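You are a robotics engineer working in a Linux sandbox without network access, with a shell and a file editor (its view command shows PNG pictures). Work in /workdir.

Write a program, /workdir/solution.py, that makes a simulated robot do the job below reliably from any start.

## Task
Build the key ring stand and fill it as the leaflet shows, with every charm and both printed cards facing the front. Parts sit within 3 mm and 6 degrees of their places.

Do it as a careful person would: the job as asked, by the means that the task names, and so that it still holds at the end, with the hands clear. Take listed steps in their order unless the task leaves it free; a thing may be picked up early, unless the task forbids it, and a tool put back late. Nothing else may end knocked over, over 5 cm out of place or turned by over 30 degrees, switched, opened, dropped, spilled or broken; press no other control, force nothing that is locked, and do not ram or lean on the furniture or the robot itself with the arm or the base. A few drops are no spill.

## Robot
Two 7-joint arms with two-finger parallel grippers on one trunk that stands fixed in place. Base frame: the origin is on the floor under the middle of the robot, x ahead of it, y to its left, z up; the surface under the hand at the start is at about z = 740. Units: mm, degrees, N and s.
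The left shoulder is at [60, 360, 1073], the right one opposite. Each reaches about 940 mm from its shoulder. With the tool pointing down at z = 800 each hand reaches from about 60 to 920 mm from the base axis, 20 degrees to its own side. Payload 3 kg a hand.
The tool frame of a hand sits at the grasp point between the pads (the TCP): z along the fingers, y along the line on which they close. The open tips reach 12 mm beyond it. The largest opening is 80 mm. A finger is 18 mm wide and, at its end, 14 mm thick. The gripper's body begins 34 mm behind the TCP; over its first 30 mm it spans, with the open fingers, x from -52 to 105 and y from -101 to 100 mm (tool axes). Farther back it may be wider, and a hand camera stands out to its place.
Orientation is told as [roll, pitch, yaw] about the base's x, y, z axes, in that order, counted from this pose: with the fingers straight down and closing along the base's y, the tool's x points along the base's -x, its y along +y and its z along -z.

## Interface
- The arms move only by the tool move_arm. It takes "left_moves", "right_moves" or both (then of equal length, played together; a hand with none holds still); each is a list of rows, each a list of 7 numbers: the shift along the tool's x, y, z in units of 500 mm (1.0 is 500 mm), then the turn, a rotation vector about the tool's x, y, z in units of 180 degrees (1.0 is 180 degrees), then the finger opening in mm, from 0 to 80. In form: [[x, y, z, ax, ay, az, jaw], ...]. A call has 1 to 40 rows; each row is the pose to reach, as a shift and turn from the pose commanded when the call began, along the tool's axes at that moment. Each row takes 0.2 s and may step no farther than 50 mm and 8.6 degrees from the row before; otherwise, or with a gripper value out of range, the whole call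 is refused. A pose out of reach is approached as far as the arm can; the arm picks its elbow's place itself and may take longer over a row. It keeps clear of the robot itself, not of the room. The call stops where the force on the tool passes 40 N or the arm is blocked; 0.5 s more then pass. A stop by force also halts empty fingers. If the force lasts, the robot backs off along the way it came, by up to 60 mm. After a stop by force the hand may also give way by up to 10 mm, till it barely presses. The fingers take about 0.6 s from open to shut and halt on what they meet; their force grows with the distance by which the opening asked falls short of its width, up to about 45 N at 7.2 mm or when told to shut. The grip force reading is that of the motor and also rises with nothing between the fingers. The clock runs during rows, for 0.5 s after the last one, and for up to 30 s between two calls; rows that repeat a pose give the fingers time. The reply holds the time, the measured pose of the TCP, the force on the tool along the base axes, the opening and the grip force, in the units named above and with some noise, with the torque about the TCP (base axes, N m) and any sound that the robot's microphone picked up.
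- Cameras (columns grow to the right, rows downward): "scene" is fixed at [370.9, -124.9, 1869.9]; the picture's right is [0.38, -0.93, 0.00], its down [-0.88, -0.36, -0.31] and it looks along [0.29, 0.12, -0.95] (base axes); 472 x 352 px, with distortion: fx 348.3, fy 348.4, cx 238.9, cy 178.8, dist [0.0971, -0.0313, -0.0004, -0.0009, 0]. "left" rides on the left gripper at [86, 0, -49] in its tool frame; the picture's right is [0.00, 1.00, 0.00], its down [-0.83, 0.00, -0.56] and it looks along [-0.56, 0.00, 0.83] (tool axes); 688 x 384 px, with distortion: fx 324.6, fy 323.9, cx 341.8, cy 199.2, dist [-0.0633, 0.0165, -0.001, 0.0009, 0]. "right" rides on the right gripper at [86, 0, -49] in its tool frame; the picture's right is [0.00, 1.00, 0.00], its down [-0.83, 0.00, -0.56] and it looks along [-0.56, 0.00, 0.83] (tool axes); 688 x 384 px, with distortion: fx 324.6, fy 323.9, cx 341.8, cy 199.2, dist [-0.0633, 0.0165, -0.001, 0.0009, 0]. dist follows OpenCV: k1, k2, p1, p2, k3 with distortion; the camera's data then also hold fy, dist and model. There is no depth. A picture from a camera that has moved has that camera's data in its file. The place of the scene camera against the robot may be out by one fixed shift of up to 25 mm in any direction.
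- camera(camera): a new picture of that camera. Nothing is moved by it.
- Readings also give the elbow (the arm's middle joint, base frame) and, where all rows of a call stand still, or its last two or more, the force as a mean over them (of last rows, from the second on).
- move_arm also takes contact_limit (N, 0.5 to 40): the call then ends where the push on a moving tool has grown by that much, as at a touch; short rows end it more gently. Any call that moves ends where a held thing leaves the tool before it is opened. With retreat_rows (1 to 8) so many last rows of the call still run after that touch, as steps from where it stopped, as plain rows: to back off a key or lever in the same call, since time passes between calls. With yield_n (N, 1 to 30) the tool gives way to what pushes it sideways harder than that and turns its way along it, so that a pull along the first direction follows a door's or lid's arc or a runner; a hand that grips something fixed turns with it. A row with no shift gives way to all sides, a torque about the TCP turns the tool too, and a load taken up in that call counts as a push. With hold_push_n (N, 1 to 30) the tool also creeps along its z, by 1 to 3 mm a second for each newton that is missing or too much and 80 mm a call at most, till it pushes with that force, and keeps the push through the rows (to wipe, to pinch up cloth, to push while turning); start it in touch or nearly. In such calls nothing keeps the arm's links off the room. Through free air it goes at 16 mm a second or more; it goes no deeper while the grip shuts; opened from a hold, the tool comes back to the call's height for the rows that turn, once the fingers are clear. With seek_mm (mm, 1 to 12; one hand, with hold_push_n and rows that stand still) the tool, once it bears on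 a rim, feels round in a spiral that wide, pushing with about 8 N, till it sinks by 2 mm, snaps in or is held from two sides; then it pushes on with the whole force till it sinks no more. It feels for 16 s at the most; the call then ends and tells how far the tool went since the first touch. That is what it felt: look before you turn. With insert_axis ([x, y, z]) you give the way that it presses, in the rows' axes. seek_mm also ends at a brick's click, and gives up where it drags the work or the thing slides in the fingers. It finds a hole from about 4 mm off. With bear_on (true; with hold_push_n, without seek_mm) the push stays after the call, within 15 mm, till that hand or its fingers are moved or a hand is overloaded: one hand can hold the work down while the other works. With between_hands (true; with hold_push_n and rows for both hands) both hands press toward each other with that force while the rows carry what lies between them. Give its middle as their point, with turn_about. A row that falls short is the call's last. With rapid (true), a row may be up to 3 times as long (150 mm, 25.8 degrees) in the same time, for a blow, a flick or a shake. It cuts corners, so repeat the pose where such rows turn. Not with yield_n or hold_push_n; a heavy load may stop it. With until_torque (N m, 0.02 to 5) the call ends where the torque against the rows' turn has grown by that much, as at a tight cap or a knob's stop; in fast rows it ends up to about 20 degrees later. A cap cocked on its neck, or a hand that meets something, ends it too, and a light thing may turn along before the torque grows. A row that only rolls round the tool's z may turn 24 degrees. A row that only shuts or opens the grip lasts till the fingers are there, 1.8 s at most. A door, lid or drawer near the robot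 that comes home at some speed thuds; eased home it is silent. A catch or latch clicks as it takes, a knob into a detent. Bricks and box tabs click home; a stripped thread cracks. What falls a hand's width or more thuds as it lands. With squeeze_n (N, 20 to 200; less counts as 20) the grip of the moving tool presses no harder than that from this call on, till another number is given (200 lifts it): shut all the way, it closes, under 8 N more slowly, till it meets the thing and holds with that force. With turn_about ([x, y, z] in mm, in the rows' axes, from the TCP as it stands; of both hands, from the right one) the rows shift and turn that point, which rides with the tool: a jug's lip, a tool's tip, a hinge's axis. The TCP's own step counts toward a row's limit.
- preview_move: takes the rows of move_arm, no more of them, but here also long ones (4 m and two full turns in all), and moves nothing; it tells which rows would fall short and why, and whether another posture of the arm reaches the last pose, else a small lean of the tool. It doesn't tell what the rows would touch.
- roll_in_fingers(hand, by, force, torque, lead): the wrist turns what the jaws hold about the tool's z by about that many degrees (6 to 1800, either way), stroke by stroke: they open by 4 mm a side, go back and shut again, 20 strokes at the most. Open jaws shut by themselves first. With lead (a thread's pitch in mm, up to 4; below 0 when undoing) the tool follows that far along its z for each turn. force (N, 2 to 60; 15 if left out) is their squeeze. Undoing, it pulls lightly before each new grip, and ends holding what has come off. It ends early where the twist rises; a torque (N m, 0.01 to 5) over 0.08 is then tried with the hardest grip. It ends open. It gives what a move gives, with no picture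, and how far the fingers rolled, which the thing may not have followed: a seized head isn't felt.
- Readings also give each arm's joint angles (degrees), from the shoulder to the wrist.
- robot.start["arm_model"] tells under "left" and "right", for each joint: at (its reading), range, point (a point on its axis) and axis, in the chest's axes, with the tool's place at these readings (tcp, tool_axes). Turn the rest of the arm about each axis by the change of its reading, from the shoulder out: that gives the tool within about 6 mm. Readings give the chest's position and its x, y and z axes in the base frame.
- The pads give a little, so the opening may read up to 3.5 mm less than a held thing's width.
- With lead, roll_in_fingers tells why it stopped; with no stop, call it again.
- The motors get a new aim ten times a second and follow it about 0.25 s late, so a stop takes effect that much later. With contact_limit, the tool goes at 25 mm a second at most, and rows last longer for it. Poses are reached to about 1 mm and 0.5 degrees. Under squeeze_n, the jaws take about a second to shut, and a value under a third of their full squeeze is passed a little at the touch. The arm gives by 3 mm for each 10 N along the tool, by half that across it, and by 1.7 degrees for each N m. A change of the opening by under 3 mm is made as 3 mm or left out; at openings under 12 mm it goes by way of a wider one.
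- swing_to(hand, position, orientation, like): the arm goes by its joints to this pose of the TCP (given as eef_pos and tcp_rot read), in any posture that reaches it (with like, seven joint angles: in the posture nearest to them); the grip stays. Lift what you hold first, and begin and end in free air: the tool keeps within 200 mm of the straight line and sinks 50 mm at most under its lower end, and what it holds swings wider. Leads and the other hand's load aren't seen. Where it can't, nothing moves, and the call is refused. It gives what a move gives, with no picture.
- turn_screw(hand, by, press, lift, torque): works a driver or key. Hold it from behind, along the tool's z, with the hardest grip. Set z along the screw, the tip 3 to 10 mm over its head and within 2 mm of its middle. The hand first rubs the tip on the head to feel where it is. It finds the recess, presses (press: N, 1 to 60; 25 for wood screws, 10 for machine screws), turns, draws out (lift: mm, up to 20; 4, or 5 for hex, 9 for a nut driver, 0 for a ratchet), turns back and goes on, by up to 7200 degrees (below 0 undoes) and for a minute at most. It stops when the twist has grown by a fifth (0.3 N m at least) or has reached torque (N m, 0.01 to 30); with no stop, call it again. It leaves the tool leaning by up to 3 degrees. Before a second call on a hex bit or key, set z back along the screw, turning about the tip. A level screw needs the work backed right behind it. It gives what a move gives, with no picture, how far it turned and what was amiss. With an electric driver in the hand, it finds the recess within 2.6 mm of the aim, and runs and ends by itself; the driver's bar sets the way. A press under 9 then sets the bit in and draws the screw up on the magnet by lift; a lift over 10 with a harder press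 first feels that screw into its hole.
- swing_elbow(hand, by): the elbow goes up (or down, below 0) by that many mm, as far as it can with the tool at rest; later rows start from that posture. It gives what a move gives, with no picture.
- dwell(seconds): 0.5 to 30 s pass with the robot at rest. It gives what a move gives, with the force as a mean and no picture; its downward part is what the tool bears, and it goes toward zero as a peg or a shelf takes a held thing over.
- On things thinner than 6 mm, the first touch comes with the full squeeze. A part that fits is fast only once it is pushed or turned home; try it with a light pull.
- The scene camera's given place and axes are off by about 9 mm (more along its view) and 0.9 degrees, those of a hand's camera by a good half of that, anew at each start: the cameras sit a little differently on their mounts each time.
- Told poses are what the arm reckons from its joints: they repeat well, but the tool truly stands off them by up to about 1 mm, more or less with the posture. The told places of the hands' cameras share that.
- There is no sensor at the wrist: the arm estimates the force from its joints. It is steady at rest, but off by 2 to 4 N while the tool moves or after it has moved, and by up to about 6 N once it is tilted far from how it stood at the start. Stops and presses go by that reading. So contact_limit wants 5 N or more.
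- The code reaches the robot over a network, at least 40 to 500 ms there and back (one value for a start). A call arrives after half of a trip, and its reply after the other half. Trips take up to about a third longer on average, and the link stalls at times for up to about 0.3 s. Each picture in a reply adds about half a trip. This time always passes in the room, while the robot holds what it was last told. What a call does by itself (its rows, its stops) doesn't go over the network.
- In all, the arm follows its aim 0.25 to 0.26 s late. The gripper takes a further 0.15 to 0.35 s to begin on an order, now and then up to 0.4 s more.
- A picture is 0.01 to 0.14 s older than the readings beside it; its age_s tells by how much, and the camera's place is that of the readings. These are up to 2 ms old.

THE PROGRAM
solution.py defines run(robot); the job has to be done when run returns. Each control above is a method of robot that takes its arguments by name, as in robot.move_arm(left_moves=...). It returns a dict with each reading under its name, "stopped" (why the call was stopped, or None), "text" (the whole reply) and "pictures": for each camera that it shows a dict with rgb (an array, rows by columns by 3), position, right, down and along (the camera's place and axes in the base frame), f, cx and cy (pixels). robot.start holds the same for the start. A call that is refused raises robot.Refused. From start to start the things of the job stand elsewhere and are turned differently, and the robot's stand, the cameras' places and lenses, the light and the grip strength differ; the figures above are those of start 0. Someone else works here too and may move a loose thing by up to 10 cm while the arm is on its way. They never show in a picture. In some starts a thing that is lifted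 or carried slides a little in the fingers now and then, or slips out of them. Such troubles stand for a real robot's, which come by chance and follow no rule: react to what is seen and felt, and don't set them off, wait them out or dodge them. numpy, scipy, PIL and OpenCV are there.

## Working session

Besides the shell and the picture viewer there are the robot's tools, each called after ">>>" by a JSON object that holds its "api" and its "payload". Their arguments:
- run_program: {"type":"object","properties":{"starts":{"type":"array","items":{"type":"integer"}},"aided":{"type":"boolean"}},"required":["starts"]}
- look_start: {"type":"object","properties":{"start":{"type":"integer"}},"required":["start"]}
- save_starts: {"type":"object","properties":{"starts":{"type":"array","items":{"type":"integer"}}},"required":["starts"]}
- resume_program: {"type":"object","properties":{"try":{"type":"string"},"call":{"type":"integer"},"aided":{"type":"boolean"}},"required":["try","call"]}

Start 0 reads:
time: 0.0
left_eef_pos: [455.5, 278.8, 1085.0]
left_tcp_rot: [0.0, 0.0, 0.0]
left_wrist_force: [0.0, 0.0, 0.0]
left_moment: [0.0, 0.0, 0.0]
left_finger_gap: 80.0
left_grasp_force: 0.1
left_joint angles: [4.8, -26.1, 6.3, 143.0, 3.1, 63.0, 9.1]
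left_elbow: [-6.0, 356.0, 1392.8]
right_eef_pos: [495.8, -149.8, 1086.8]
right_tcp_rot: [0.0, 0.0, -0.1]
right_wrist_force: [0.0, 0.0, 0.0]
right_moment: [0.0, 0.0, 0.0]
right_finger_gap: 80.0
right_grasp_force: 0.0
right_joint angles: [18.8, -11.6, 6.6, 129.2, 1.5, 62.4, 24.6]
right_elbow: [72.1, -346.2, 1399.2]
chest position: [0.2, -0.0, 1073.1]
chest axes: [[1.0, -0.0004, 0.0], [0.0004, 1.0, 0.0], [0.0, 0.0, 1.0]]
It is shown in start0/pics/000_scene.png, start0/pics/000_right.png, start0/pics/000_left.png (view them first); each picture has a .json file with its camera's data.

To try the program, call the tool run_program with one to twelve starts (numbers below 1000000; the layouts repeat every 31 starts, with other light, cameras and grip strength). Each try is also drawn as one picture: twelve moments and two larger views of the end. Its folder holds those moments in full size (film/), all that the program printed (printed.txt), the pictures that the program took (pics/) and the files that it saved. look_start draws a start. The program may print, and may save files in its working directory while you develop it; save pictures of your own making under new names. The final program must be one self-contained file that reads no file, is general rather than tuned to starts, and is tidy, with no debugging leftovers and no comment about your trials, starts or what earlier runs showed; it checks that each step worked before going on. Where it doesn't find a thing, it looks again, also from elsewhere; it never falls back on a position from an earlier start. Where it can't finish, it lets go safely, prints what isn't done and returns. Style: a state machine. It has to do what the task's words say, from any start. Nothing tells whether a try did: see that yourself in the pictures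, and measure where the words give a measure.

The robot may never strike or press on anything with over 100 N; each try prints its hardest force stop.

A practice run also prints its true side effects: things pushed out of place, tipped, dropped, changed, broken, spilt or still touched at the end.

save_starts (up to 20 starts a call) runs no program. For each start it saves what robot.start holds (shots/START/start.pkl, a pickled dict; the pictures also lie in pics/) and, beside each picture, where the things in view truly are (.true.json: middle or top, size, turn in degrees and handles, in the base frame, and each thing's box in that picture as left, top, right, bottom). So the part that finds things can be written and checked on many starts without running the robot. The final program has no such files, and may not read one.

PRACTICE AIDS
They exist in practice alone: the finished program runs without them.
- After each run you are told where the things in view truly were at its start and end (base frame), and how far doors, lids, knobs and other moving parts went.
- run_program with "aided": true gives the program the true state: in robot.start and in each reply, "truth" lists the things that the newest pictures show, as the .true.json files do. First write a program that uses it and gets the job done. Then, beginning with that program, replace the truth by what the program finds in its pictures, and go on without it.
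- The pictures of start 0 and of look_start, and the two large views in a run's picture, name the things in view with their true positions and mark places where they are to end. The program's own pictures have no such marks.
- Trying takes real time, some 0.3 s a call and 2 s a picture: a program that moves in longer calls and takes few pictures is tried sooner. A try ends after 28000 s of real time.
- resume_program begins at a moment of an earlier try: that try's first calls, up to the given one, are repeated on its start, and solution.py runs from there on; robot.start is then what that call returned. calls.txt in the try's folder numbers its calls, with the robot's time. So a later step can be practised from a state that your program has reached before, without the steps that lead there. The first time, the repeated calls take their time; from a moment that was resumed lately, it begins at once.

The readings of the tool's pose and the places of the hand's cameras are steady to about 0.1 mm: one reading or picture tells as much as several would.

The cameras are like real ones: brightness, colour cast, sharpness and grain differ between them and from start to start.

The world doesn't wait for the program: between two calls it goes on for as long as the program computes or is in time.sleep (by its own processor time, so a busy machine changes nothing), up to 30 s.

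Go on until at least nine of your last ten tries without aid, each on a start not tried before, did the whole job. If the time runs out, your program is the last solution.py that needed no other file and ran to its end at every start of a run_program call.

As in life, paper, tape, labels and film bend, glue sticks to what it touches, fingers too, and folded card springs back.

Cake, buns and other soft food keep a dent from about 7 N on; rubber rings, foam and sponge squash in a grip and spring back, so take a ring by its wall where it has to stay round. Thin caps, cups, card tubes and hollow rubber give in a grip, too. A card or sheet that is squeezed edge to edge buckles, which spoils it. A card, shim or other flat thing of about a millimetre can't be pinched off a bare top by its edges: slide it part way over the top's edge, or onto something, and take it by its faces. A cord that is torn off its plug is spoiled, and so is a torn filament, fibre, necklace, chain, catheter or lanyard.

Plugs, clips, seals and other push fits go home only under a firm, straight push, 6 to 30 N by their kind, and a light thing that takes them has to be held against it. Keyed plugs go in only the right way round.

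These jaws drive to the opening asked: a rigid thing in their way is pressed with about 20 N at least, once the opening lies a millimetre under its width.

```bash
cd /workdir; ls -laR . | head -50; cat start0/pics/*.json; nproc; free -g; python3 -c "import cv2, scipy, numpy; print(cv2.__version__, scipy.__version__, numpy.__version__)"
```

```text
.:
total 16
drwxr-xr-x  4 agent agent 4096 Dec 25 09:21 .
drwxr-xr-x 22 root  root  4096 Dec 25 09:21 ..
drwxr-xr-x  2 agent agent 4096 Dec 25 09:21 pics
drwxr-xr-x  3 agent agent 4096 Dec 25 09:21 start0

./pics:
total 8
drwxr-xr-x 2 agent agent 4096 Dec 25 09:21 .
drwxr-xr-x 4 agent agent 4096 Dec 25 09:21 ..

./start0:
total 12
drwxr-xr-x 3 agent agent 4096 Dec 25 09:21 .
drwxr-xr-x 4 agent agent 4096 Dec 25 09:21 ..
drwxr-xr-x 2 agent agent 4096 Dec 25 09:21 pics

./start0/pics:
total 1076
drwxr-xr-x 2 agent agent   4096 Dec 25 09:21 .
drwxr-xr-x 3 agent agent   4096 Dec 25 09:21 ..
-rw-r--r-- 1 agent agent    271 Jan  1  1970 000_left.json
-rw-r--r-- 1 agent agent 402491 Jan  1  1970 000_left.png
-rw-r--r-- 1 agent agent    274 Jan  1  1970 000_right.json
-rw-r--r-- 1 agent agent 413267 Jan  1  1970 000_right.png
-rw-r--r-- 1 agent agent    277 Jan  1  1970 000_scene.json
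-rw-r--r-- 1 agent agent 260105 Jan  1  1970 000_scene.png
{"position": [368.5, 278.9, 1134.0], "right": [-0.0006, 1.0, 0.0005], "down": [0.8268, 0.0002, 0.5625], "along": [0.5625, 0.0008, -0.8268], "f": 324.6, "cx": 341.8, "cy": 199.2, "fy": 323.9, "dist": [-0.0633, 0.0165, -0.001, 0.0009, 0], "model": "radial", "age_s": 0.067}{"position": [410.4, -148.6, 1135.6], "right": [0.0004, 1.0, -0.0002], "down": [0.8268, -0.0002, 0.5624], "along": [0.5624, -0.0003, -0.8268], "f": 324.6, "cx": 341.8, "cy": 199.2, "fy": 323.9, "dist": [-0.0633, 0.0165, -0.001, 0.0009, 0], "model": "radial", "age_s": 0.065}{"position": [370.9, -124.9, 1869.9], "right": [0.3763, -0.9265, 0.0], "down": [-0.8805, -0.3576, -0.3112], "along": [0.2883, 0.1171, -0.9503], "f": 348.3, "cx": 238.9, "cy": 178.8, "fy": 348.4, "dist": [0.0971, -0.0313, -0.0004, -0.0009, 0], "model": "radial", "age_s": 0.085}2
               total        used        free      shared  buff/cache   available
Mem:               3           0           3           0           0           3
Swap:              0           0           0
4.12.0 1.16.1 2.3.5
```

View /workdir/start0/pics/000_scene.png

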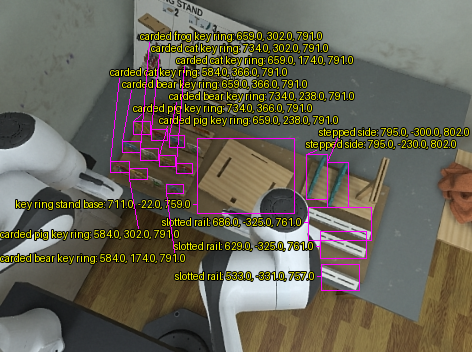

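View /workdir/start0/pics/000_right.png

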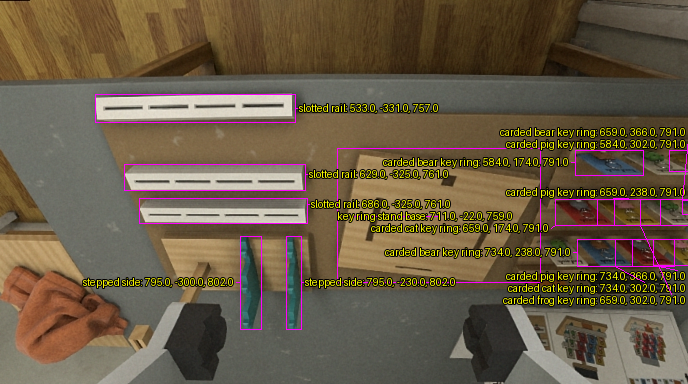

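View /workdir/start0/pics/000_left.png

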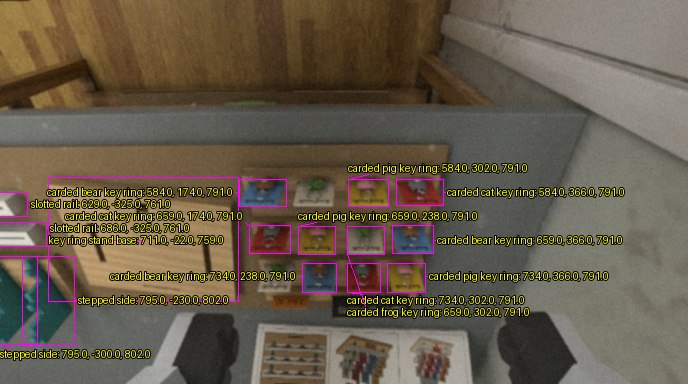

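>>> {"api": "save_starts", "payload": {"starts": [0,1,2,3,4,5,6,7]}}

```text
shots/0: start.pkl, pics/000_scene.true.json, pics/000_right.true.json, pics/000_left.true.json
shots/1: start.pkl, pics/000_scene.true.json, pics/000_right.true.json, pics/000_left.true.json
shots/2: start.pkl, pics/000_scene.true.json, pics/000_right.true.json, pics/000_left.true.json
shots/3: start.pkl, pics/000_scene.true.json, pics/000_right.true.json, pics/000_left.true.json
shots/4: start.pkl, pics/000_scene.true.json, pics/000_right.true.json, pics/000_left.true.json
shots/5: start.pkl, pics/000_scene.true.json, pics/000_right.true.json, pics/000_left.true.json
shots/6: start.pkl, pics/000_scene.true.json, pics/000_right.true.json, pics/000_left.true.json
shots/7: start.pkl, pics/000_scene.true.json, pics/000_right.true.json, pics/000_left.true.json
```

>>> {"api": "look_start", "payload": {"start": 1}}

```text
time: 0.0
left_eef_pos: [512.2, 261.8, 1025.5]
left_tcp_rot: [0.0, 0.0, 0.0]
left_wrist_force: [0.0, 0.0, 0.0]
left_moment: [0.0, 0.0, 0.0]
left_finger_gap: 79.9
left_grasp_force: 0.0
left_joint angles: [6.3, -11.3, 5.8, 138.5, 1.4, 52.8, 11.2]
left_elbow: [77.1, 350.0, 1399.0]
right_eef_pos: [510.6, -166.3, 1071.0]
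right_tcp_rot: [0.0, 0.0, 0.0]
right_wrist_force: [0.0, 0.0, 0.0]
right_moment: [0.0, 0.0, 0.0]
right_finger_gap: 79.9
right_grasp_force: 0.1
right_joint angles: [17.5, -9.6, 5.5, 129.6, 1.1, 60.0, 22.5]
right_elbow: [84.0, -344.0, 1398.1]
chest position: [-0.0, 0.1, 1073.1]
chest axes: [[1.0, 0.0, 0.0], [0.0, 1.0, 0.0], [0.0, 0.0, 1.0]]
pictures: runs/002_start1/pics/000_scene.png, runs/002_start1/pics/000_right.png, runs/002_start1/pics/000_left.png
```

```bash
cd /workdir; ls -R shots/0 runs; cat shots/0/pics/*.true.json; python3 -c "
import pickle
d=pickle.load(open('shots/0/start.pkl','rb'))
for k,v in d.items():
    if k!='pictures': print(k,repr(v))
for k,v in d['pictures'].items(): print(k,{a:(b if a!='rgb' else b.shape) for a,b in v.items()})
"
```

```text
runs:
002_start1

runs/002_start1:
pics

runs/002_start1/pics:
000_left.json
000_left.png
000_right.json
000_right.png
000_scene.json
000_scene.png

shots/0:
pics
start.pkl

shots/0/pics:
000_left.json
000_left.png
000_left.true.json
000_right.json
000_right.png
000_right.true.json
000_scene.json
000_scene.png
000_scene.true.json
{"time_s": 0.0, "things": [{"name": "key ring stand base", "centre": [711.0, -22.0, 759.0], "size": [250.0, 204.0, 20.0], "yaw": 81.0, "tilt": 0, "foot_top_z": [749.0, 769.0], "box": [48, 177, 238, 301]}, {"name": "stepped side", "centre": [795.0, -230.0, 802.0], "size": [9.0, 136.0, 91.0], "yaw": -90.0, "tilt": 0, "foot_top_z": [757.0, 848.0], "box": [22, 256, 74, 345]}, {"name": "stepped side", "centre": [795.0, -300.0, 802.0], "size": [9.0, 136.0, 91.0], "yaw": -90.0, "tilt": 0, "foot_top_z": [757.0, 848.0], "box": [-16, 256, 37, 344]}, {"name": "slotted rail", "centre": [533.0, -331.0, 757.0], "size": [240.0, 26.0, 24.0], "yaw": 90.0, "tilt": 27, "foot_top_z": [740.0, 773.0]}, {"name":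 "slotted rail", "centre": [629.0, -325.0, 761.0], "size": [240.0, 26.0, 24.0], "yaw": -90.0, "tilt": 0, "foot_top_z": [749.0, 773.0], "box": [-16, 192, 27, 216]}, {"name": "slotted rail", "centre": [686.0, -325.0, 761.0], "size": [240.0, 26.0, 24.0], "yaw": -90.0, "tilt": 0, "foot_top_z": [749.0, 773.0], "box": [-16, 222, 46, 246]}, {"name": "carded pig key ring", "centre": [659.0, 238.0, 791.0], "size": [46.0, 11.0, 66.0], "yaw": -90.0, "tilt": 3, "foot_top_z": [757.0, 824.0], "box": [298, 226, 335, 254]}, {"name": "carded pig key ring", "centre": [584.0, 302.0, 791.0], "size": [46.0, 11.0, 66.0], "yaw": -90.0, "tilt": 3, "foot_top_z": [757.0, 824.0], "box": [348, 179, 388, 206]}, {"name": "carded pig key ring", "centre": [734.0, 366.0, 791.0], "size": [46.0, 11.0, 66.0], "yaw": -90.0, "tilt": 3, "foot_top_z": [757.0, 824.0], "box": [387, 263, 425, 292]}, {"name": "carded bear key ring", "centre": [584.0, 174.0, 791.0], "size": [46.0, 11.0, 66.0], "yaw": -90.0, "tilt": 3, "foot_top_z": [757.0, 824.0], "box": [239, 179, 286, 206]}, {"name": "carded bear key ring", "centre": [734.0, 238.0, 791.0], "size": [46.0, 11.0, 66.0], "yaw": -90.0, "tilt": 3, "foot_top_z": [757.0, 824.0], "box": [302, 263, 336, 292]}, {"name": "carded bear key ring", "centre": [659.0, 366.0, 791.0], "size": [46.0, 11.0, 66.0], "yaw": -90.0, "tilt": 3, "foot_top_z": [757.0, 824.0], "box": [392, 225, 433, 253]}, {"name": "carded cat key ring", "centre": [584.0, 366.0, 791.0], "size": [46.0, 11.0, 66.0], "yaw": -90.0, "tilt": 3, "foot_top_z": [757.0, 824.0], "box": [396, 179, 443, 205]}, {"name": "carded cat key ring", "centre": [659.0, 174.0, 791.0], "size": [46.0, 11.0, 66.0], "yaw": -90.0, "tilt": 4, "foot_top_z": [757.0, 824.0], "box": [249, 225, 290, 253]}, {"name": "carded cat key ring", "centre":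 [734.0, 302.0, 791.0], "size": [46.0, 11.0, 66.0], "yaw": -90.0, "tilt": 3, "foot_top_z": [757.0, 824.0], "box": [347, 263, 380, 292]}, {"name": "carded frog key ring", "centre": [659.0, 302.0, 791.0], "size": [46.0, 11.0, 66.0], "yaw": -90.0, "tilt": 3, "foot_top_z": [757.0, 824.0], "box": [347, 226, 384, 254]}]}{"time_s": 0.0, "things": [{"name": "key ring stand base", "centre": [711.0, -22.0, 759.0], "size": [250.0, 204.0, 20.0], "yaw": 81.0, "tilt": 0, "foot_top_z": [749.0, 769.0], "box": [337, 148, 540, 282]}, {"name": "stepped side", "centre": [795.0, -230.0, 802.0], "size": [9.0, 136.0, 91.0], "yaw": -90.0, "tilt": 0, "foot_top_z": [757.0, 848.0], "box": [286, 236, 301, 329]}, {"name": "stepped side", "centre": [795.0, -300.0, 802.0], "size": [9.0, 136.0, 91.0], "yaw": -90.0, "tilt": 0, "foot_top_z": [757.0, 848.0], "box": [240, 236, 261, 329]}, {"name": "slotted rail", "centre": [533.0, -331.0, 757.0], "size": [240.0, 26.0, 24.0], "yaw": 90.0, "tilt": 27, "foot_top_z": [740.0, 773.0], "box": [95, 94, 295, 122]}, {"name": "slotted rail", "centre": [629.0, -325.0, 761.0], "size": [240.0, 26.0, 24.0], "yaw": -90.0, "tilt": 0, "foot_top_z": [749.0, 773.0], "box": [124, 164, 305, 190]}, {"name": "slotted rail", "centre": [686.0, -325.0, 761.0], "size": [240.0, 26.0, 24.0], "yaw": -90.0, "tilt": 0, "foot_top_z": [749.0, 773.0], "box": [139, 198, 307, 223]}, {"name": "carded pig key ring", "centre": [659.0, 238.0, 791.0], "size": [46.0, 11.0, 66.0], "yaw": -90.0, "tilt": 3, "foot_top_z": [757.0, 824.0], "box": [597, 199, 660, 225]}, {"name": "carded pig key ring", "centre": [584.0, 302.0, 791.0], "size": [46.0, 11.0, 66.0], "yaw": -90.0, "tilt": 3, "foot_top_z": [757.0, 824.0], "box": [669, 150, 702, 171]}, {"name": "carded pig key ring", "centre": [734.0, 366.0, 791.0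], "size": [46.0, 11.0, 66.0], "yaw": -90.0, "tilt": 3, "foot_top_z": [757.0, 824.0], "box": [653, 239, 702, 265]}, {"name": "carded bear key ring", "centre": [584.0, 174.0, 791.0], "size": [46.0, 11.0, 66.0], "yaw": -90.0, "tilt": 3, "foot_top_z": [757.0, 824.0], "box": [575, 150, 643, 175]}, {"name": "carded bear key ring", "centre": [734.0, 238.0, 791.0], "size": [46.0, 11.0, 66.0], "yaw": -90.0, "tilt": 3, "foot_top_z": [757.0, 824.0], "box": [577, 239, 632, 266]}, {"name": "carded bear key ring", "centre": [659.0, 366.0, 791.0], "size": [46.0, 11.0, 66.0], "yaw": -90.0, "tilt": 3, "foot_top_z": [757.0, 824.0], "box": [682, 200, 702, 214]}, {"name": "carded cat key ring", "centre": [584.0, 366.0, 791.0], "size": [46.0, 11.0, 66.0], "yaw": -90.0, "tilt": 3, "foot_top_z": [757.0, 824.0]}, {"name": "carded cat key ring", "centre": [659.0, 174.0, 791.0], "size": [46.0, 11.0, 66.0], "yaw": -90.0, "tilt": 4, "foot_top_z": [757.0, 824.0], "box": [555, 199, 614, 225]}, {"name": "carded cat key ring", "centre": [734.0, 302.0, 791.0], "size": [46.0, 11.0, 66.0], "yaw": -90.0, "tilt": 3, "foot_top_z": [757.0, 824.0], "box": [615, 239, 674, 266]}, {"name": "carded frog key ring", "centre": [659.0, 302.0, 791.0], "size": [46.0, 11.0, 66.0], "yaw": -90.0, "tilt": 3, "foot_top_z": [757.0, 824.0], "box": [640, 199, 702, 225]}]}{"time_s": 0.0, "things": [{"name": "key ring stand base", "centre": [711.0, -22.0, 759.0], "size": [250.0, 204.0, 20.0], "yaw": 81.0, "tilt": 0, "foot_top_z": [749.0, 769.0], "box": [197, 138, 294, 213]}, {"name": "stepped side", "centre": [795.0, -230.0, 802.0], "size": [9.0, 136.0, 91.0], "yaw": -90.0, "tilt": 0, "foot_top_z": [757.0, 848.0], "box": [306, 154, 327, 199]}, {"name": "stepped side", "centre": [795.0, -300.0, 802.0], "size": [9.0, 136.0, 91.0],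 "yaw": -90.0, "tilt": 0, "foot_top_z": [757.0, 848.0], "box": [327, 162, 348, 207]}, {"name": "slotted rail", "centre": [533.0, -331.0, 757.0], "size": [240.0, 26.0, 24.0], "yaw": 90.0, "tilt": 27, "foot_top_z": [740.0, 773.0], "box": [321, 264, 359, 290]}, {"name": "slotted rail", "centre": [629.0, -325.0, 761.0], "size": [240.0, 26.0, 24.0], "yaw": -90.0, "tilt": 0, "foot_top_z": [749.0, 773.0], "box": [320, 231, 366, 258]}, {"name": "slotted rail", "centre": [686.0, -325.0, 761.0], "size": [240.0, 26.0, 24.0], "yaw": -90.0, "tilt": 0, "foot_top_z": [749.0, 773.0], "box": [308, 207, 371, 240]}, {"name": "carded pig key ring", "centre": [659.0, 238.0, 791.0], "size": [46.0, 11.0, 66.0], "yaw": -90.0, "tilt": 3, "foot_top_z": [757.0, 824.0], "box": [159, 155, 175, 166]}, {"name": "carded pig key ring", "centre": [584.0, 302.0, 791.0], "size": [46.0, 11.0, 66.0], "yaw": -90.0, "tilt": 3, "foot_top_z": [757.0, 824.0], "box": [129, 168, 147, 179]}, {"name": "carded pig key ring", "centre": [734.0, 366.0, 791.0], "size": [46.0, 11.0, 66.0], "yaw": -90.0, "tilt": 3, "foot_top_z": [757.0, 824.0], "box": [133, 121, 150, 134]}, {"name": "carded bear key ring", "centre": [584.0, 174.0, 791.0], "size": [46.0, 11.0, 66.0], "yaw": -90.0, "tilt": 3, "foot_top_z": [757.0, 824.0], "box": [166, 184, 183, 193]}, {"name": "carded bear key ring", "centre": [734.0, 238.0, 791.0], "size": [46.0, 11.0, 66.0], "yaw": -90.0, "tilt": 3, "foot_top_z": [757.0, 824.0], "box": [169, 135, 184, 147]}, {"name": "carded bear key ring", "centre": [659.0, 366.0, 791.0], "size": [46.0, 11.0, 66.0], "yaw": -90.0, "tilt": 3, "foot_top_z": [757.0, 824.0], "box": [122, 141, 140, 152]}, {"name": "carded cat key ring", "centre": [584.0, 366.0, 791.0], "size": [46.0, 11.0, 66.0], "yaw": -90.0, "tilt": 3, "foot_top_z":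 [757.0, 824.0], "box": [110, 161, 129, 172]}, {"name": "carded cat key ring", "centre": [659.0, 174.0, 791.0], "size": [46.0, 11.0, 66.0], "yaw": -90.0, "tilt": 4, "foot_top_z": [757.0, 824.0], "box": [176, 163, 192, 173]}, {"name": "carded cat key ring", "centre": [734.0, 302.0, 791.0], "size": [46.0, 11.0, 66.0], "yaw": -90.0, "tilt": 3, "foot_top_z": [757.0, 824.0], "box": [151, 129, 167, 140]}, {"name": "carded frog key ring", "centre": [659.0, 302.0, 791.0], "size": [46.0, 11.0, 66.0], "yaw": -90.0, "tilt": 3, "foot_top_z": [757.0, 824.0], "box": [140, 148, 158, 160]}]}stopped None
text 'time: 0.0\nleft_eef_pos: [455.5, 278.8, 1085.0]\nleft_tcp_rot: [0.0, 0.0, 0.0]\nleft_wrist_force: [0.0, 0.0, 0.0]\nleft_moment: [0.0, 0.0, 0.0]\nleft_finger_gap: 80.0\nleft_grasp_force: 0.1\nleft_joint angles: [4.8, -26.1, 6.3, 143.0, 3.1, 63.0, 9.1]\nleft_elbow: [-6.0, 356.0, 1392.8]\nright_eef_pos: [495.8, -149.8, 1086.8]\nright_tcp_rot: [0.0, 0.0, -0.1]\nright_wrist_force: [0.0, 0.0, 0.0]\nright_moment: [0.0, 0.0, 0.0]\nright_finger_gap: 80.0\nright_grasp_force: 0.0\nright_joint angles: [18.8, -11.6, 6.6, 129.2, 1.5, 62.4, 24.6]\nright_elbow: [72.1, -346.2, 1399.2]\nchest position: [0.2, -0.0, 1073.1]\nchest axes: [[1.0, -0.0004, 0.0], [0.0004, 1.0, 0.0], [0.0, 0.0, 1.0]]'
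time 0.0
left_eef_pos [455.5, 278.8, 1085.0]
left_tcp_rot [0.0, 0.0, 0.0]
left_wrist_force [0.0, 0.0, 0.0]
left_moment [0.0, 0.0, 0.0]
left_finger_gap 80.0
left_grasp_force 0.1
left_joint angles [4.8, -26.1, 6.3, 143.0, 3.1, 63.0, 9.1]
left_elbow [-6.0, 356.0, 1392.8]
right_eef_pos [495.8, -149.8, 1086.8]
right_tcp_rot [0.0, 0.0, -0.1]
right_wrist_force [0.0, 0.0, 0.0]
right_moment [0.0, 0.0, 0.0]
right_finger_gap 80.0
right_grasp_force 0.0
right_joint angles [18.8, -11.6, 6.6, 129.2, 1.5, 62.4, 24.6]
right_elbow [72.1, -346.2, 1399.2]
chest position [0.2, -0.0, 1073.1]
chest axes [[1.0, -0.0004, 0.0], [0.0004, 1.0, 0.0], [0.0, 0.0, 1.0]]
arm_model {'left': {'at': [4.76, -26.09, 6.29, 142.99, 3.05, 62.99, 9.06], 'range': [[-164.0, 164.0], [-99.0, 99.0], [-164.0, 164.0], [6.0, 174.0], [-164.0, 164.0], [-33.0, 179.0], [-209.0, 119.0]], 'point': [[60.0, 360.0, 0.0], [60.0, 360.0, 0.0], [-78.5, 371.5, 283.8], [-5.8, 356.4, 319.9], [368.3, 292.6, 218.9], [368.3, 292.6, 218.9], [455.3, 278.9, 111.9]], 'axis': [[0.0, 0.0, -1.0], [0.0829, 0.9966, 0.0], [0.4382, -0.0365, -0.8981], [0.1805, 0.9824, 0.0482], [-0.88, 0.1394, 0.4541], [0.1568, 0.9876, 0.0007], [-0.0001, -0.0007, 1.0]], 'slides': [False, False, False, False, False, False, False], 'tcp': [455.3, 279.0, 11.9], 'tool_axes': [[-1.0, -0.0007, -0.0001], [-0.0007, 1.0, 0.0007], [0.0001, 0.0007, -1.0]]}, 'right': {'at': [18.81, -11.64, 6.62, 129.22, 1.51, 62.36, 24.62], 'range': [[-164.0, 164.0], [-99.0, 99.0], [-164.0, 164.0], [6.0, 174.0], [-164.0, 164.0], [-33.0, 179.0], [-209.0, 119.0]], 'point': [[60.0, -360.0, 0.0], [60.0, -360.0, 0.0], [-0.4, -380.6, 309.5], [72.5, -345.7, 326.0], [415.7, -186.2, 220.9], [415.7, -186.2, 220.9], [495.7, -149.6, 113.9]], 'axis': [[0.0, 0.0, 1.0], [-0.3224, 0.9466, 0.0], [-0.191, -0.0651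, 0.9794], [-0.4271, 0.9039, -0.0233], [0.8055, 0.3687, -0.464], [-0.4161, 0.9093, 0.0002], [-0.0001, 0.0001, -1.0]], 'slides': [False, False, False, False, False, False, False], 'tcp': [495.7, -149.6, 13.9], 'tool_axes': [[-1.0, 0.0005, 0.0001], [0.0005, 1.0, 0.0001], [-0.0001, 0.0001, -1.0]]}}
scene {'position': array([ 370.9, -124.9, 1869.9]), 'right': array([ 0.3763, -0.9265,  0.    ]), 'down': array([-0.8805, -0.3576, -0.3112]), 'along': array([ 0.2883,  0.1171, -0.9503]), 'f': 348.3, 'cx': 238.9, 'cy': 178.8, 'fy': 348.4, 'dist': array([ 0.0971, -0.0313, -0.0004, -0.0009,  0.    ]), 'model': 'radial', 'age_s': 0.085, 'rgb': (352, 472, 3)}
right {'position': array([ 410.4, -148.6, 1135.6]), 'right': array([ 4.e-04,  1.e+00, -2.e-04]), 'down': array([ 8.268e-01, -2.000e-04,  5.624e-01]), 'along': array([ 5.624e-01, -3.000e-04, -8.268e-01]), 'f': 324.6, 'cx': 341.8, 'cy': 199.2, 'fy': 323.9, 'dist': array([-0.0633,  0.0165, -0.001 ,  0.0009,  0.    ]), 'model': 'radial', 'age_s': 0.065, 'rgb': (384, 688, 3)}
left {'position': array([ 368.5,  278.9, 1134. ]), 'right': array([-6.e-04,  1.e+00,  5.e-04]), 'down': array([8.268e-01, 2.000e-04, 5.625e-01]), 'along': array([ 5.625e-01,  8.000e-04, -8.268e-01]), 'f': 324.6, 'cx': 341.8, 'cy': 199.2, 'fy': 323.9, 'dist': array([-0.0633,  0.0165, -0.001 ,  0.0009,  0.    ]), 'model': 'radial', 'age_s': 0.067, 'rgb': (384, 688, 3)}
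```

View /workdir/runs/002_start1/pics/000_scene.png

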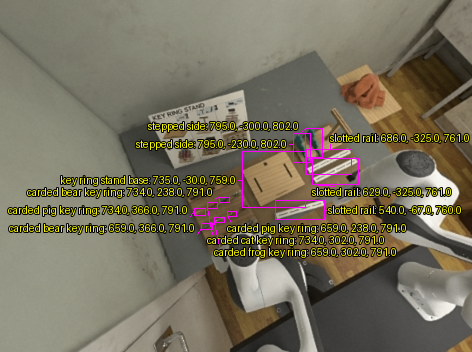

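```bash
cd /workdir; mkdir -p v; cat > mk.py <<'E'
import pickle,cv2,numpy as np,sys
for s in range(8):
    d=pickle.load(open(f'shots/{s}/start.pkl','rb'))
    P=d['pictures']
    a=np.hstack([P['right']['rgb'],P['left']['rgb']])
    sc=cv2.resize(P['scene']['rgb'],None,fx=2,fy=2,interpolation=cv2.INTER_CUBIC)
    sc=np.pad(sc,((0,0),(0,a.shape[1]-sc.shape[1]),(0,0)))
    cv2.imwrite(f'v/s{s}.png',np.vstack([a,sc])[:,:,::-1])
E
python3 mk.py; python3 - <<'E'
import json
for s in range(8):
    seen={}
    for c in ['scene','left','right']:
        for t in json.load(open(f'/workdir/shots/{s}/pics/000_{c}.true.json'))['things']:
            seen[(t['name'],tuple(t['centre']))]=t
    print('---',s)
    for k,t in seen.items():
        if 'carded' in t['name']: print(t['name'].split()[1],t['centre'][:2],t['yaw'],end='; ')
        else: print(t['name'],t['centre'],t['size'],t['yaw'],t['tilt'])
    print()
E
```

```text
--- 0
key ring stand base [711.0, -22.0, 759.0] [250.0, 204.0, 20.0] 81.0 0
stepped side [795.0, -230.0, 802.0] [9.0, 136.0, 91.0] -90.0 0
stepped side [795.0, -300.0, 802.0] [9.0, 136.0, 91.0] -90.0 0
slotted rail [533.0, -331.0, 757.0] [240.0, 26.0, 24.0] 90.0 27
slotted rail [629.0, -325.0, 761.0] [240.0, 26.0, 24.0] -90.0 0
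slotted rail [686.0, -325.0, 761.0] [240.0, 26.0, 24.0] -90.0 0
pig [659.0, 238.0] -90.0; pig [584.0, 302.0] -90.0; pig [734.0, 366.0] -90.0; bear [584.0, 174.0] -90.0; bear [734.0, 238.0] -90.0; bear [659.0, 366.0] -90.0; cat [584.0, 366.0] -90.0; cat [659.0, 174.0] -90.0; cat [734.0, 302.0] -90.0; frog [659.0, 302.0] -90.0; 
--- 1
key ring stand base [735.0, -30.0, 759.0] [250.0, 204.0, 20.0] -90.0 0
stepped side [795.0, -230.0, 802.0] [9.0, 136.0, 91.0] -90.0 0
stepped side [795.0, -300.0, 802.0] [9.0, 136.0, 91.0] -90.0 0
slotted rail [540.0, -67.0, 760.0] [240.0, 26.0, 24.0] 80.0 14
slotted rail [629.0, -325.0, 761.0] [240.0, 26.0, 24.0] -90.0 0
slotted rail [686.0, -325.0, 761.0] [240.0, 26.0, 24.0] -90.0 0
pig [659.0, 238.0] -90.0; pig [584.0, 302.0] -90.0; pig [734.0, 366.0] -90.0; bear [584.0, 174.0] -90.0; bear [734.0, 238.0] -90.0; bear [659.0, 366.0] -90.0; cat [584.0, 366.0] -90.0; cat [659.0, 174.0] -90.0; cat [734.0, 302.0] -90.0; frog [659.0, 302.0] -90.0; 
--- 2
key ring stand base [735.0, -30.0, 759.0] [250.0, 204.0, 20.0] -90.0 0
stepped side [795.0, -230.0, 802.0] [9.0, 136.0, 91.0] -90.0 0
stepped side [795.0, -300.0, 802.0] [9.0, 136.0, 91.0] -90.0 0
slotted rail [558.0, -229.0, 761.0] [240.0, 26.0, 24.0] -85.0 0
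slotted rail [629.0, -325.0, 761.0] [240.0, 26.0, 24.0] -90.0 0
slotted rail [686.0, -325.0, 761.0] [240.0, 26.0, 24.0] -90.0 0
pig [659.0, 238.0] -90.0; pig [584.0, 302.0] -90.0; pig [734.0, 366.0] -90.0; bear [584.0, 174.0] -90.0; bear [734.0, 238.0] -90.0; bear [659.0, 366.0] -90.0; cat [584.0, 366.0] -90.0; cat [659.0, 174.0] -90.0; cat [734.0, 302.0] -90.0; frog [659.0, 302.0] -90.0; 
--- 3
key ring stand base [713.0, -72.0, 759.0] [250.0, 204.0, 20.0] -7.0 0
stepped side [845.0, -280.0, 802.0] [9.0, 136.0, 91.0] -90.0 0
stepped side [845.0, -350.0, 802.0] [9.0, 136.0, 91.0] -90.0 0
slotted rail [626.0, -328.0, 761.0] [240.0, 26.0, 24.0] -90.0 0
slotted rail [679.0, -375.0, 761.0] [240.0, 26.0, 24.0] -90.0 0
slotted rail [736.0, -375.0, 761.0] [240.0, 26.0, 24.0] -90.0 0
pig [709.0, 188.0] -90.0; pig [634.0, 252.0] -90.0; pig [784.0, 316.0] -90.0; bear [634.0, 124.0] -90.0; bear [784.0, 188.0] -90.0; bear [709.0, 316.0] -90.0; cat [634.0, 316.0] -90.0; cat [709.0, 124.0] -90.0; cat [784.0, 252.0] -90.0; frog [709.0, 252.0] -90.0; 
--- 4
key ring stand base [646.0, -52.0, 759.0] [250.0, 204.0, 20.0] 179.0 0
stepped side [795.0, -230.0, 802.0] [9.0, 136.0, 91.0] -90.0 0
stepped side [795.0, -300.0, 802.0] [9.0, 136.0, 91.0] -90.0 0
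slotted rail [572.0, -325.0, 761.0] [240.0, 26.0, 24.0] -90.0 0
slotted rail [629.0, -325.0, 761.0] [240.0, 26.0, 24.0] -90.0 0
slotted rail [686.0, -325.0, 761.0] [240.0, 26.0, 24.0] -90.0 0
pig [659.0, 238.0] -90.0; pig [584.0, 302.0] -90.0; pig [734.0, 366.0] -90.0; bear [584.0, 174.0] -90.0; bear [734.0, 238.0] -90.0; bear [659.0, 366.0] -90.0; cat [584.0, 366.0] -90.0; cat [659.0, 174.0] -90.0; cat [734.0, 302.0] -90.0; frog [659.0, 302.0] -90.0; 
--- 5
key ring stand base [717.0, 16.0, 759.0] [250.0, 204.0, 20.0] 14.0 0
stepped side [795.0, -180.0, 802.0] [9.0, 136.0, 91.0] -90.0 0
stepped side [795.0, -250.0, 802.0] [9.0, 136.0, 91.0] -90.0 0
slotted rail [533.0, -166.0, 756.0] [240.0, 26.0, 24.0] 90.0 26
slotted rail [629.0, -275.0, 761.0] [240.0, 26.0, 24.0] -90.0 0
slotted rail [686.0, -275.0, 761.0] [240.0, 26.0, 24.0] -90.0 0
pig [659.0, 288.0] -90.0; pig [584.0, 352.0] -90.0; pig [734.0, 416.0] -90.0; bear [584.0, 224.0] -90.0; bear [734.0, 288.0] -90.0; bear [659.0, 416.0] -90.0; cat [584.0, 416.0] -90.0; cat [659.0, 224.0] -90.0; cat [734.0, 352.0] -90.0; frog [659.0, 352.0] -90.0; 
--- 6
key ring stand base [733.0, -63.0, 759.0] [250.0, 204.0, 20.0] -89.0 0
stepped side [795.0, -230.0, 802.0] [9.0, 136.0, 91.0] -90.0 0
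stepped side [795.0, -300.0, 802.0] [9.0, 136.0, 91.0] -90.0 0
slotted rail [572.0, -325.0, 761.0] [240.0, 26.0, 24.0] -90.0 0
slotted rail [629.0, -325.0, 761.0] [240.0, 26.0, 24.0] -90.0 0
slotted rail [686.0, -325.0, 761.0] [240.0, 26.0, 24.0] -90.0 0
pig [659.0, 238.0] -90.0; pig [584.0, 302.0] -90.0; pig [734.0, 366.0] -90.0; bear [584.0, 174.0] -90.0; bear [734.0, 238.0] -90.0; bear [659.0, 366.0] -90.0; cat [584.0, 366.0] -90.0; cat [659.0, 174.0] -90.0; cat [734.0, 302.0] -90.0; frog [659.0, 302.0] -90.0; 
--- 7
key ring stand base [701.0, -18.0, 759.0] [250.0, 204.0, 20.0] -164.0 0
stepped side [795.0, -230.0, 802.0] [9.0, 136.0, 91.0] -90.0 0
stepped side [795.0, -300.0, 802.0] [9.0, 136.0, 91.0] -90.0 0
slotted rail [572.0, -325.0, 761.0] [240.0, 26.0, 24.0] -90.0 0
slotted rail [629.0, -325.0, 761.0] [240.0, 26.0, 24.0] -90.0 0
slotted rail [677.0, -333.0, 761.0] [240.0, 26.0, 24.0] -90.0 0
pig [659.0, 238.0] -90.0; pig [584.0, 302.0] -90.0; pig [734.0, 366.0] -90.0; bear [584.0, 174.0] -90.0; bear [734.0, 238.0] -90.0; bear [659.0, 366.0] -90.0; cat [584.0, 366.0] -90.0; cat [659.0, 174.0] -90.0; cat [734.0, 302.0] -90.0; frog [659.0, 302.0] -90.0; 
```

View /workdir/v/s0.png

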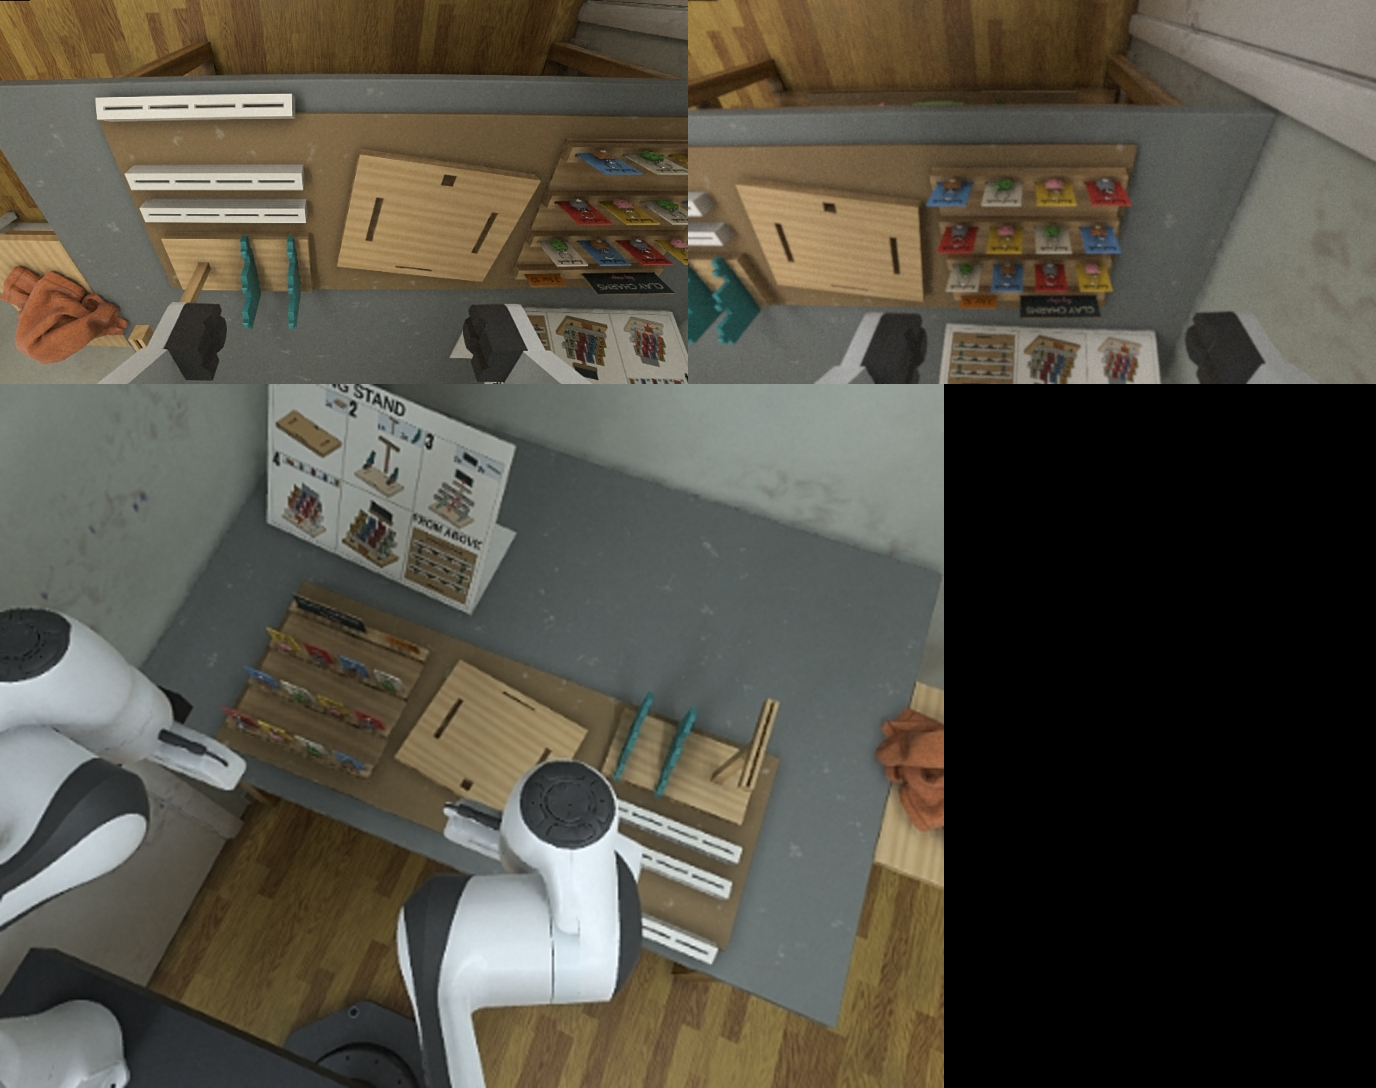

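View /workdir/v/s1.png

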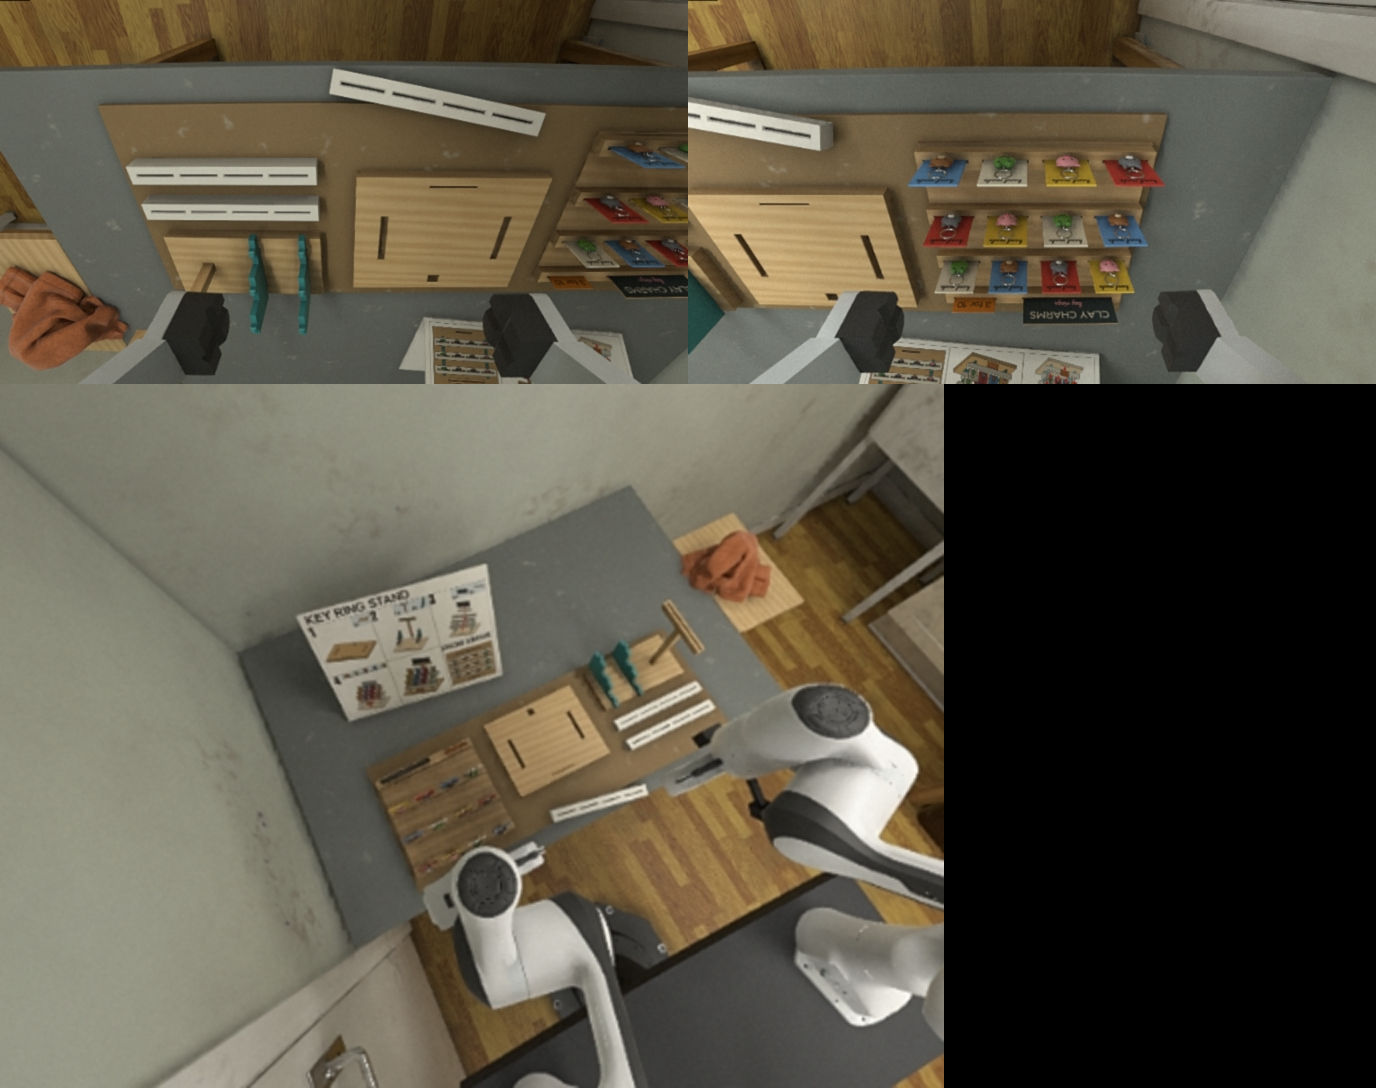

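View /workdir/v/s4.png

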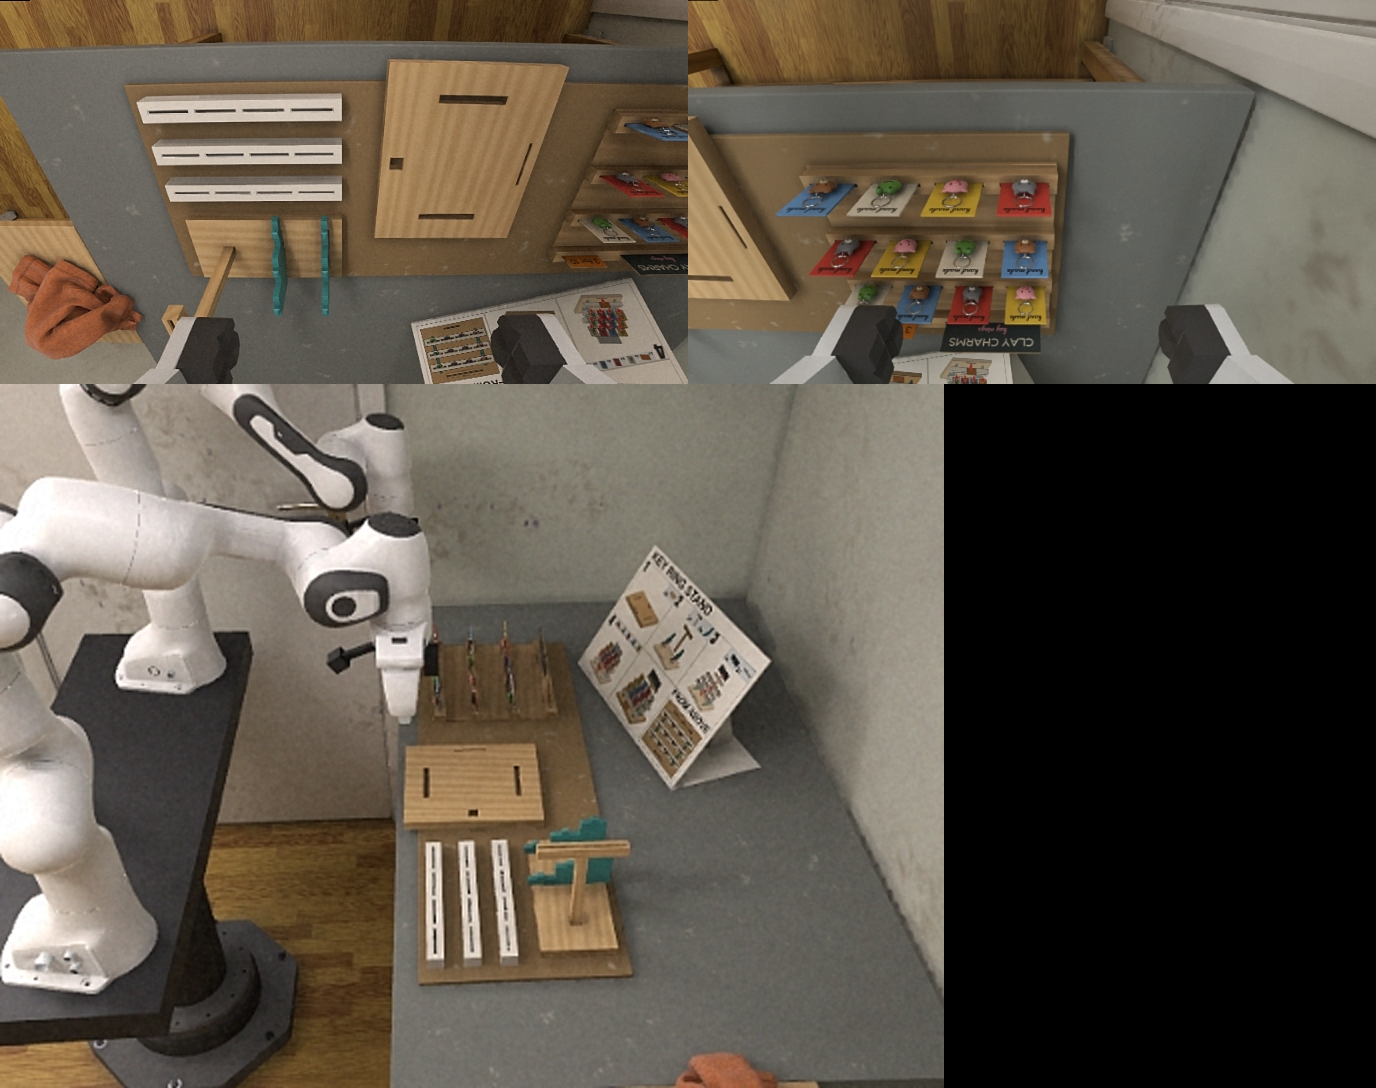

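>>> {"api": "save_starts", "payload": {"starts": [8,9,10,11,12,13,14,15,16,17,18,19,20,21,22,23,24,25,26,27]}}

```text
shots/8: start.pkl, pics/000_scene.true.json, pics/000_right.true.json, pics/000_left.true.json
shots/9: start.pkl, pics/000_scene.true.json, pics/000_right.true.json, pics/000_left.true.json
shots/10: start.pkl, pics/000_scene.true.json, pics/000_right.true.json, pics/000_left.true.json
shots/11: start.pkl, pics/000_scene.true.json, pics/000_right.true.json, pics/000_left.true.json
shots/12: start.pkl, pics/000_scene.true.json, pics/000_right.true.json, pics/000_left.true.json
shots/13: start.pkl, pics/000_scene.true.json, pics/000_right.true.json, pics/000_left.true.json
shots/14: start.pkl, pics/000_scene.true.json, pics/000_right.true.json, pics/000_left.true.json
shots/15: start.pkl, pics/000_scene.true.json, pics/000_right.true.json, pics/000_left.true.json
shots/16: start.pkl, pics/000_scene.true.json, pics/000_right.true.json, pics/000_left.true.json
shots/17: start.pkl, pics/000_scene.true.json, pics/000_right.true.json, pics/000_left.true.json
shots/18: start.pkl, pics/000_scene.true.json, pics/000_right.true.json, pics/000_left.true.json
shots/19: start.pkl, pics/000_scene.true.json, pics/000_right.true.json, pics/000_left.true.json
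shots/20: start.pkl, pics/000_scene.true.json, pics/000_right.true.json, pics/000_left.true.json
shots/21: start.pkl, pics/000_scene.true.json, pics/000_right.true.json, pics/000_left.true.json
shots/22: start.pkl, pics/000_scene.true.json, pics/000_right.true.json, pics/000_left.true.json
shots/23: start.pkl, pics/000_scene.true.json, pics/000_right.true.json, pics/000_left.true.json
shots/24: start.pkl, pics/000_scene.true.json, pics/000_right.true.json, pics/000_left.true.json
shots/25: start.pkl, pics/000_scene.true.json, pics/000_right.true.json, pics/000_left.true.json
shots/26: start.pkl, pics/000_scene.true.json, pics/000_right.true.json, pics/000_left.true.json
shots/27: start.pkl, pics/000_scene.true.json, pics/000_right.true.json, pics/000_left.true.json
```

>>> {"api": "save_starts", "payload": {"starts": [28,29,30,31,32,33,34,35]}}

```text
shots/28: start.pkl, pics/000_scene.true.json, pics/000_right.true.json, pics/000_left.true.json
shots/29: start.pkl, pics/000_scene.true.json, pics/000_right.true.json, pics/000_left.true.json
shots/30: start.pkl, pics/000_scene.true.json, pics/000_right.true.json, pics/000_left.true.json
shots/31: start.pkl, pics/000_scene.true.json, pics/000_right.true.json, pics/000_left.true.json
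shots/32: start.pkl, pics/000_scene.true.json, pics/000_right.true.json, pics/000_left.true.json
shots/33: start.pkl, pics/000_scene.true.json, pics/000_right.true.json, pics/000_left.true.json
shots/34: start.pkl, pics/000_scene.true.json, pics/000_right.true.json, pics/000_left.true.json
shots/35: start.pkl, pics/000_scene.true.json, pics/000_right.true.json, pics/000_left.true.json
```

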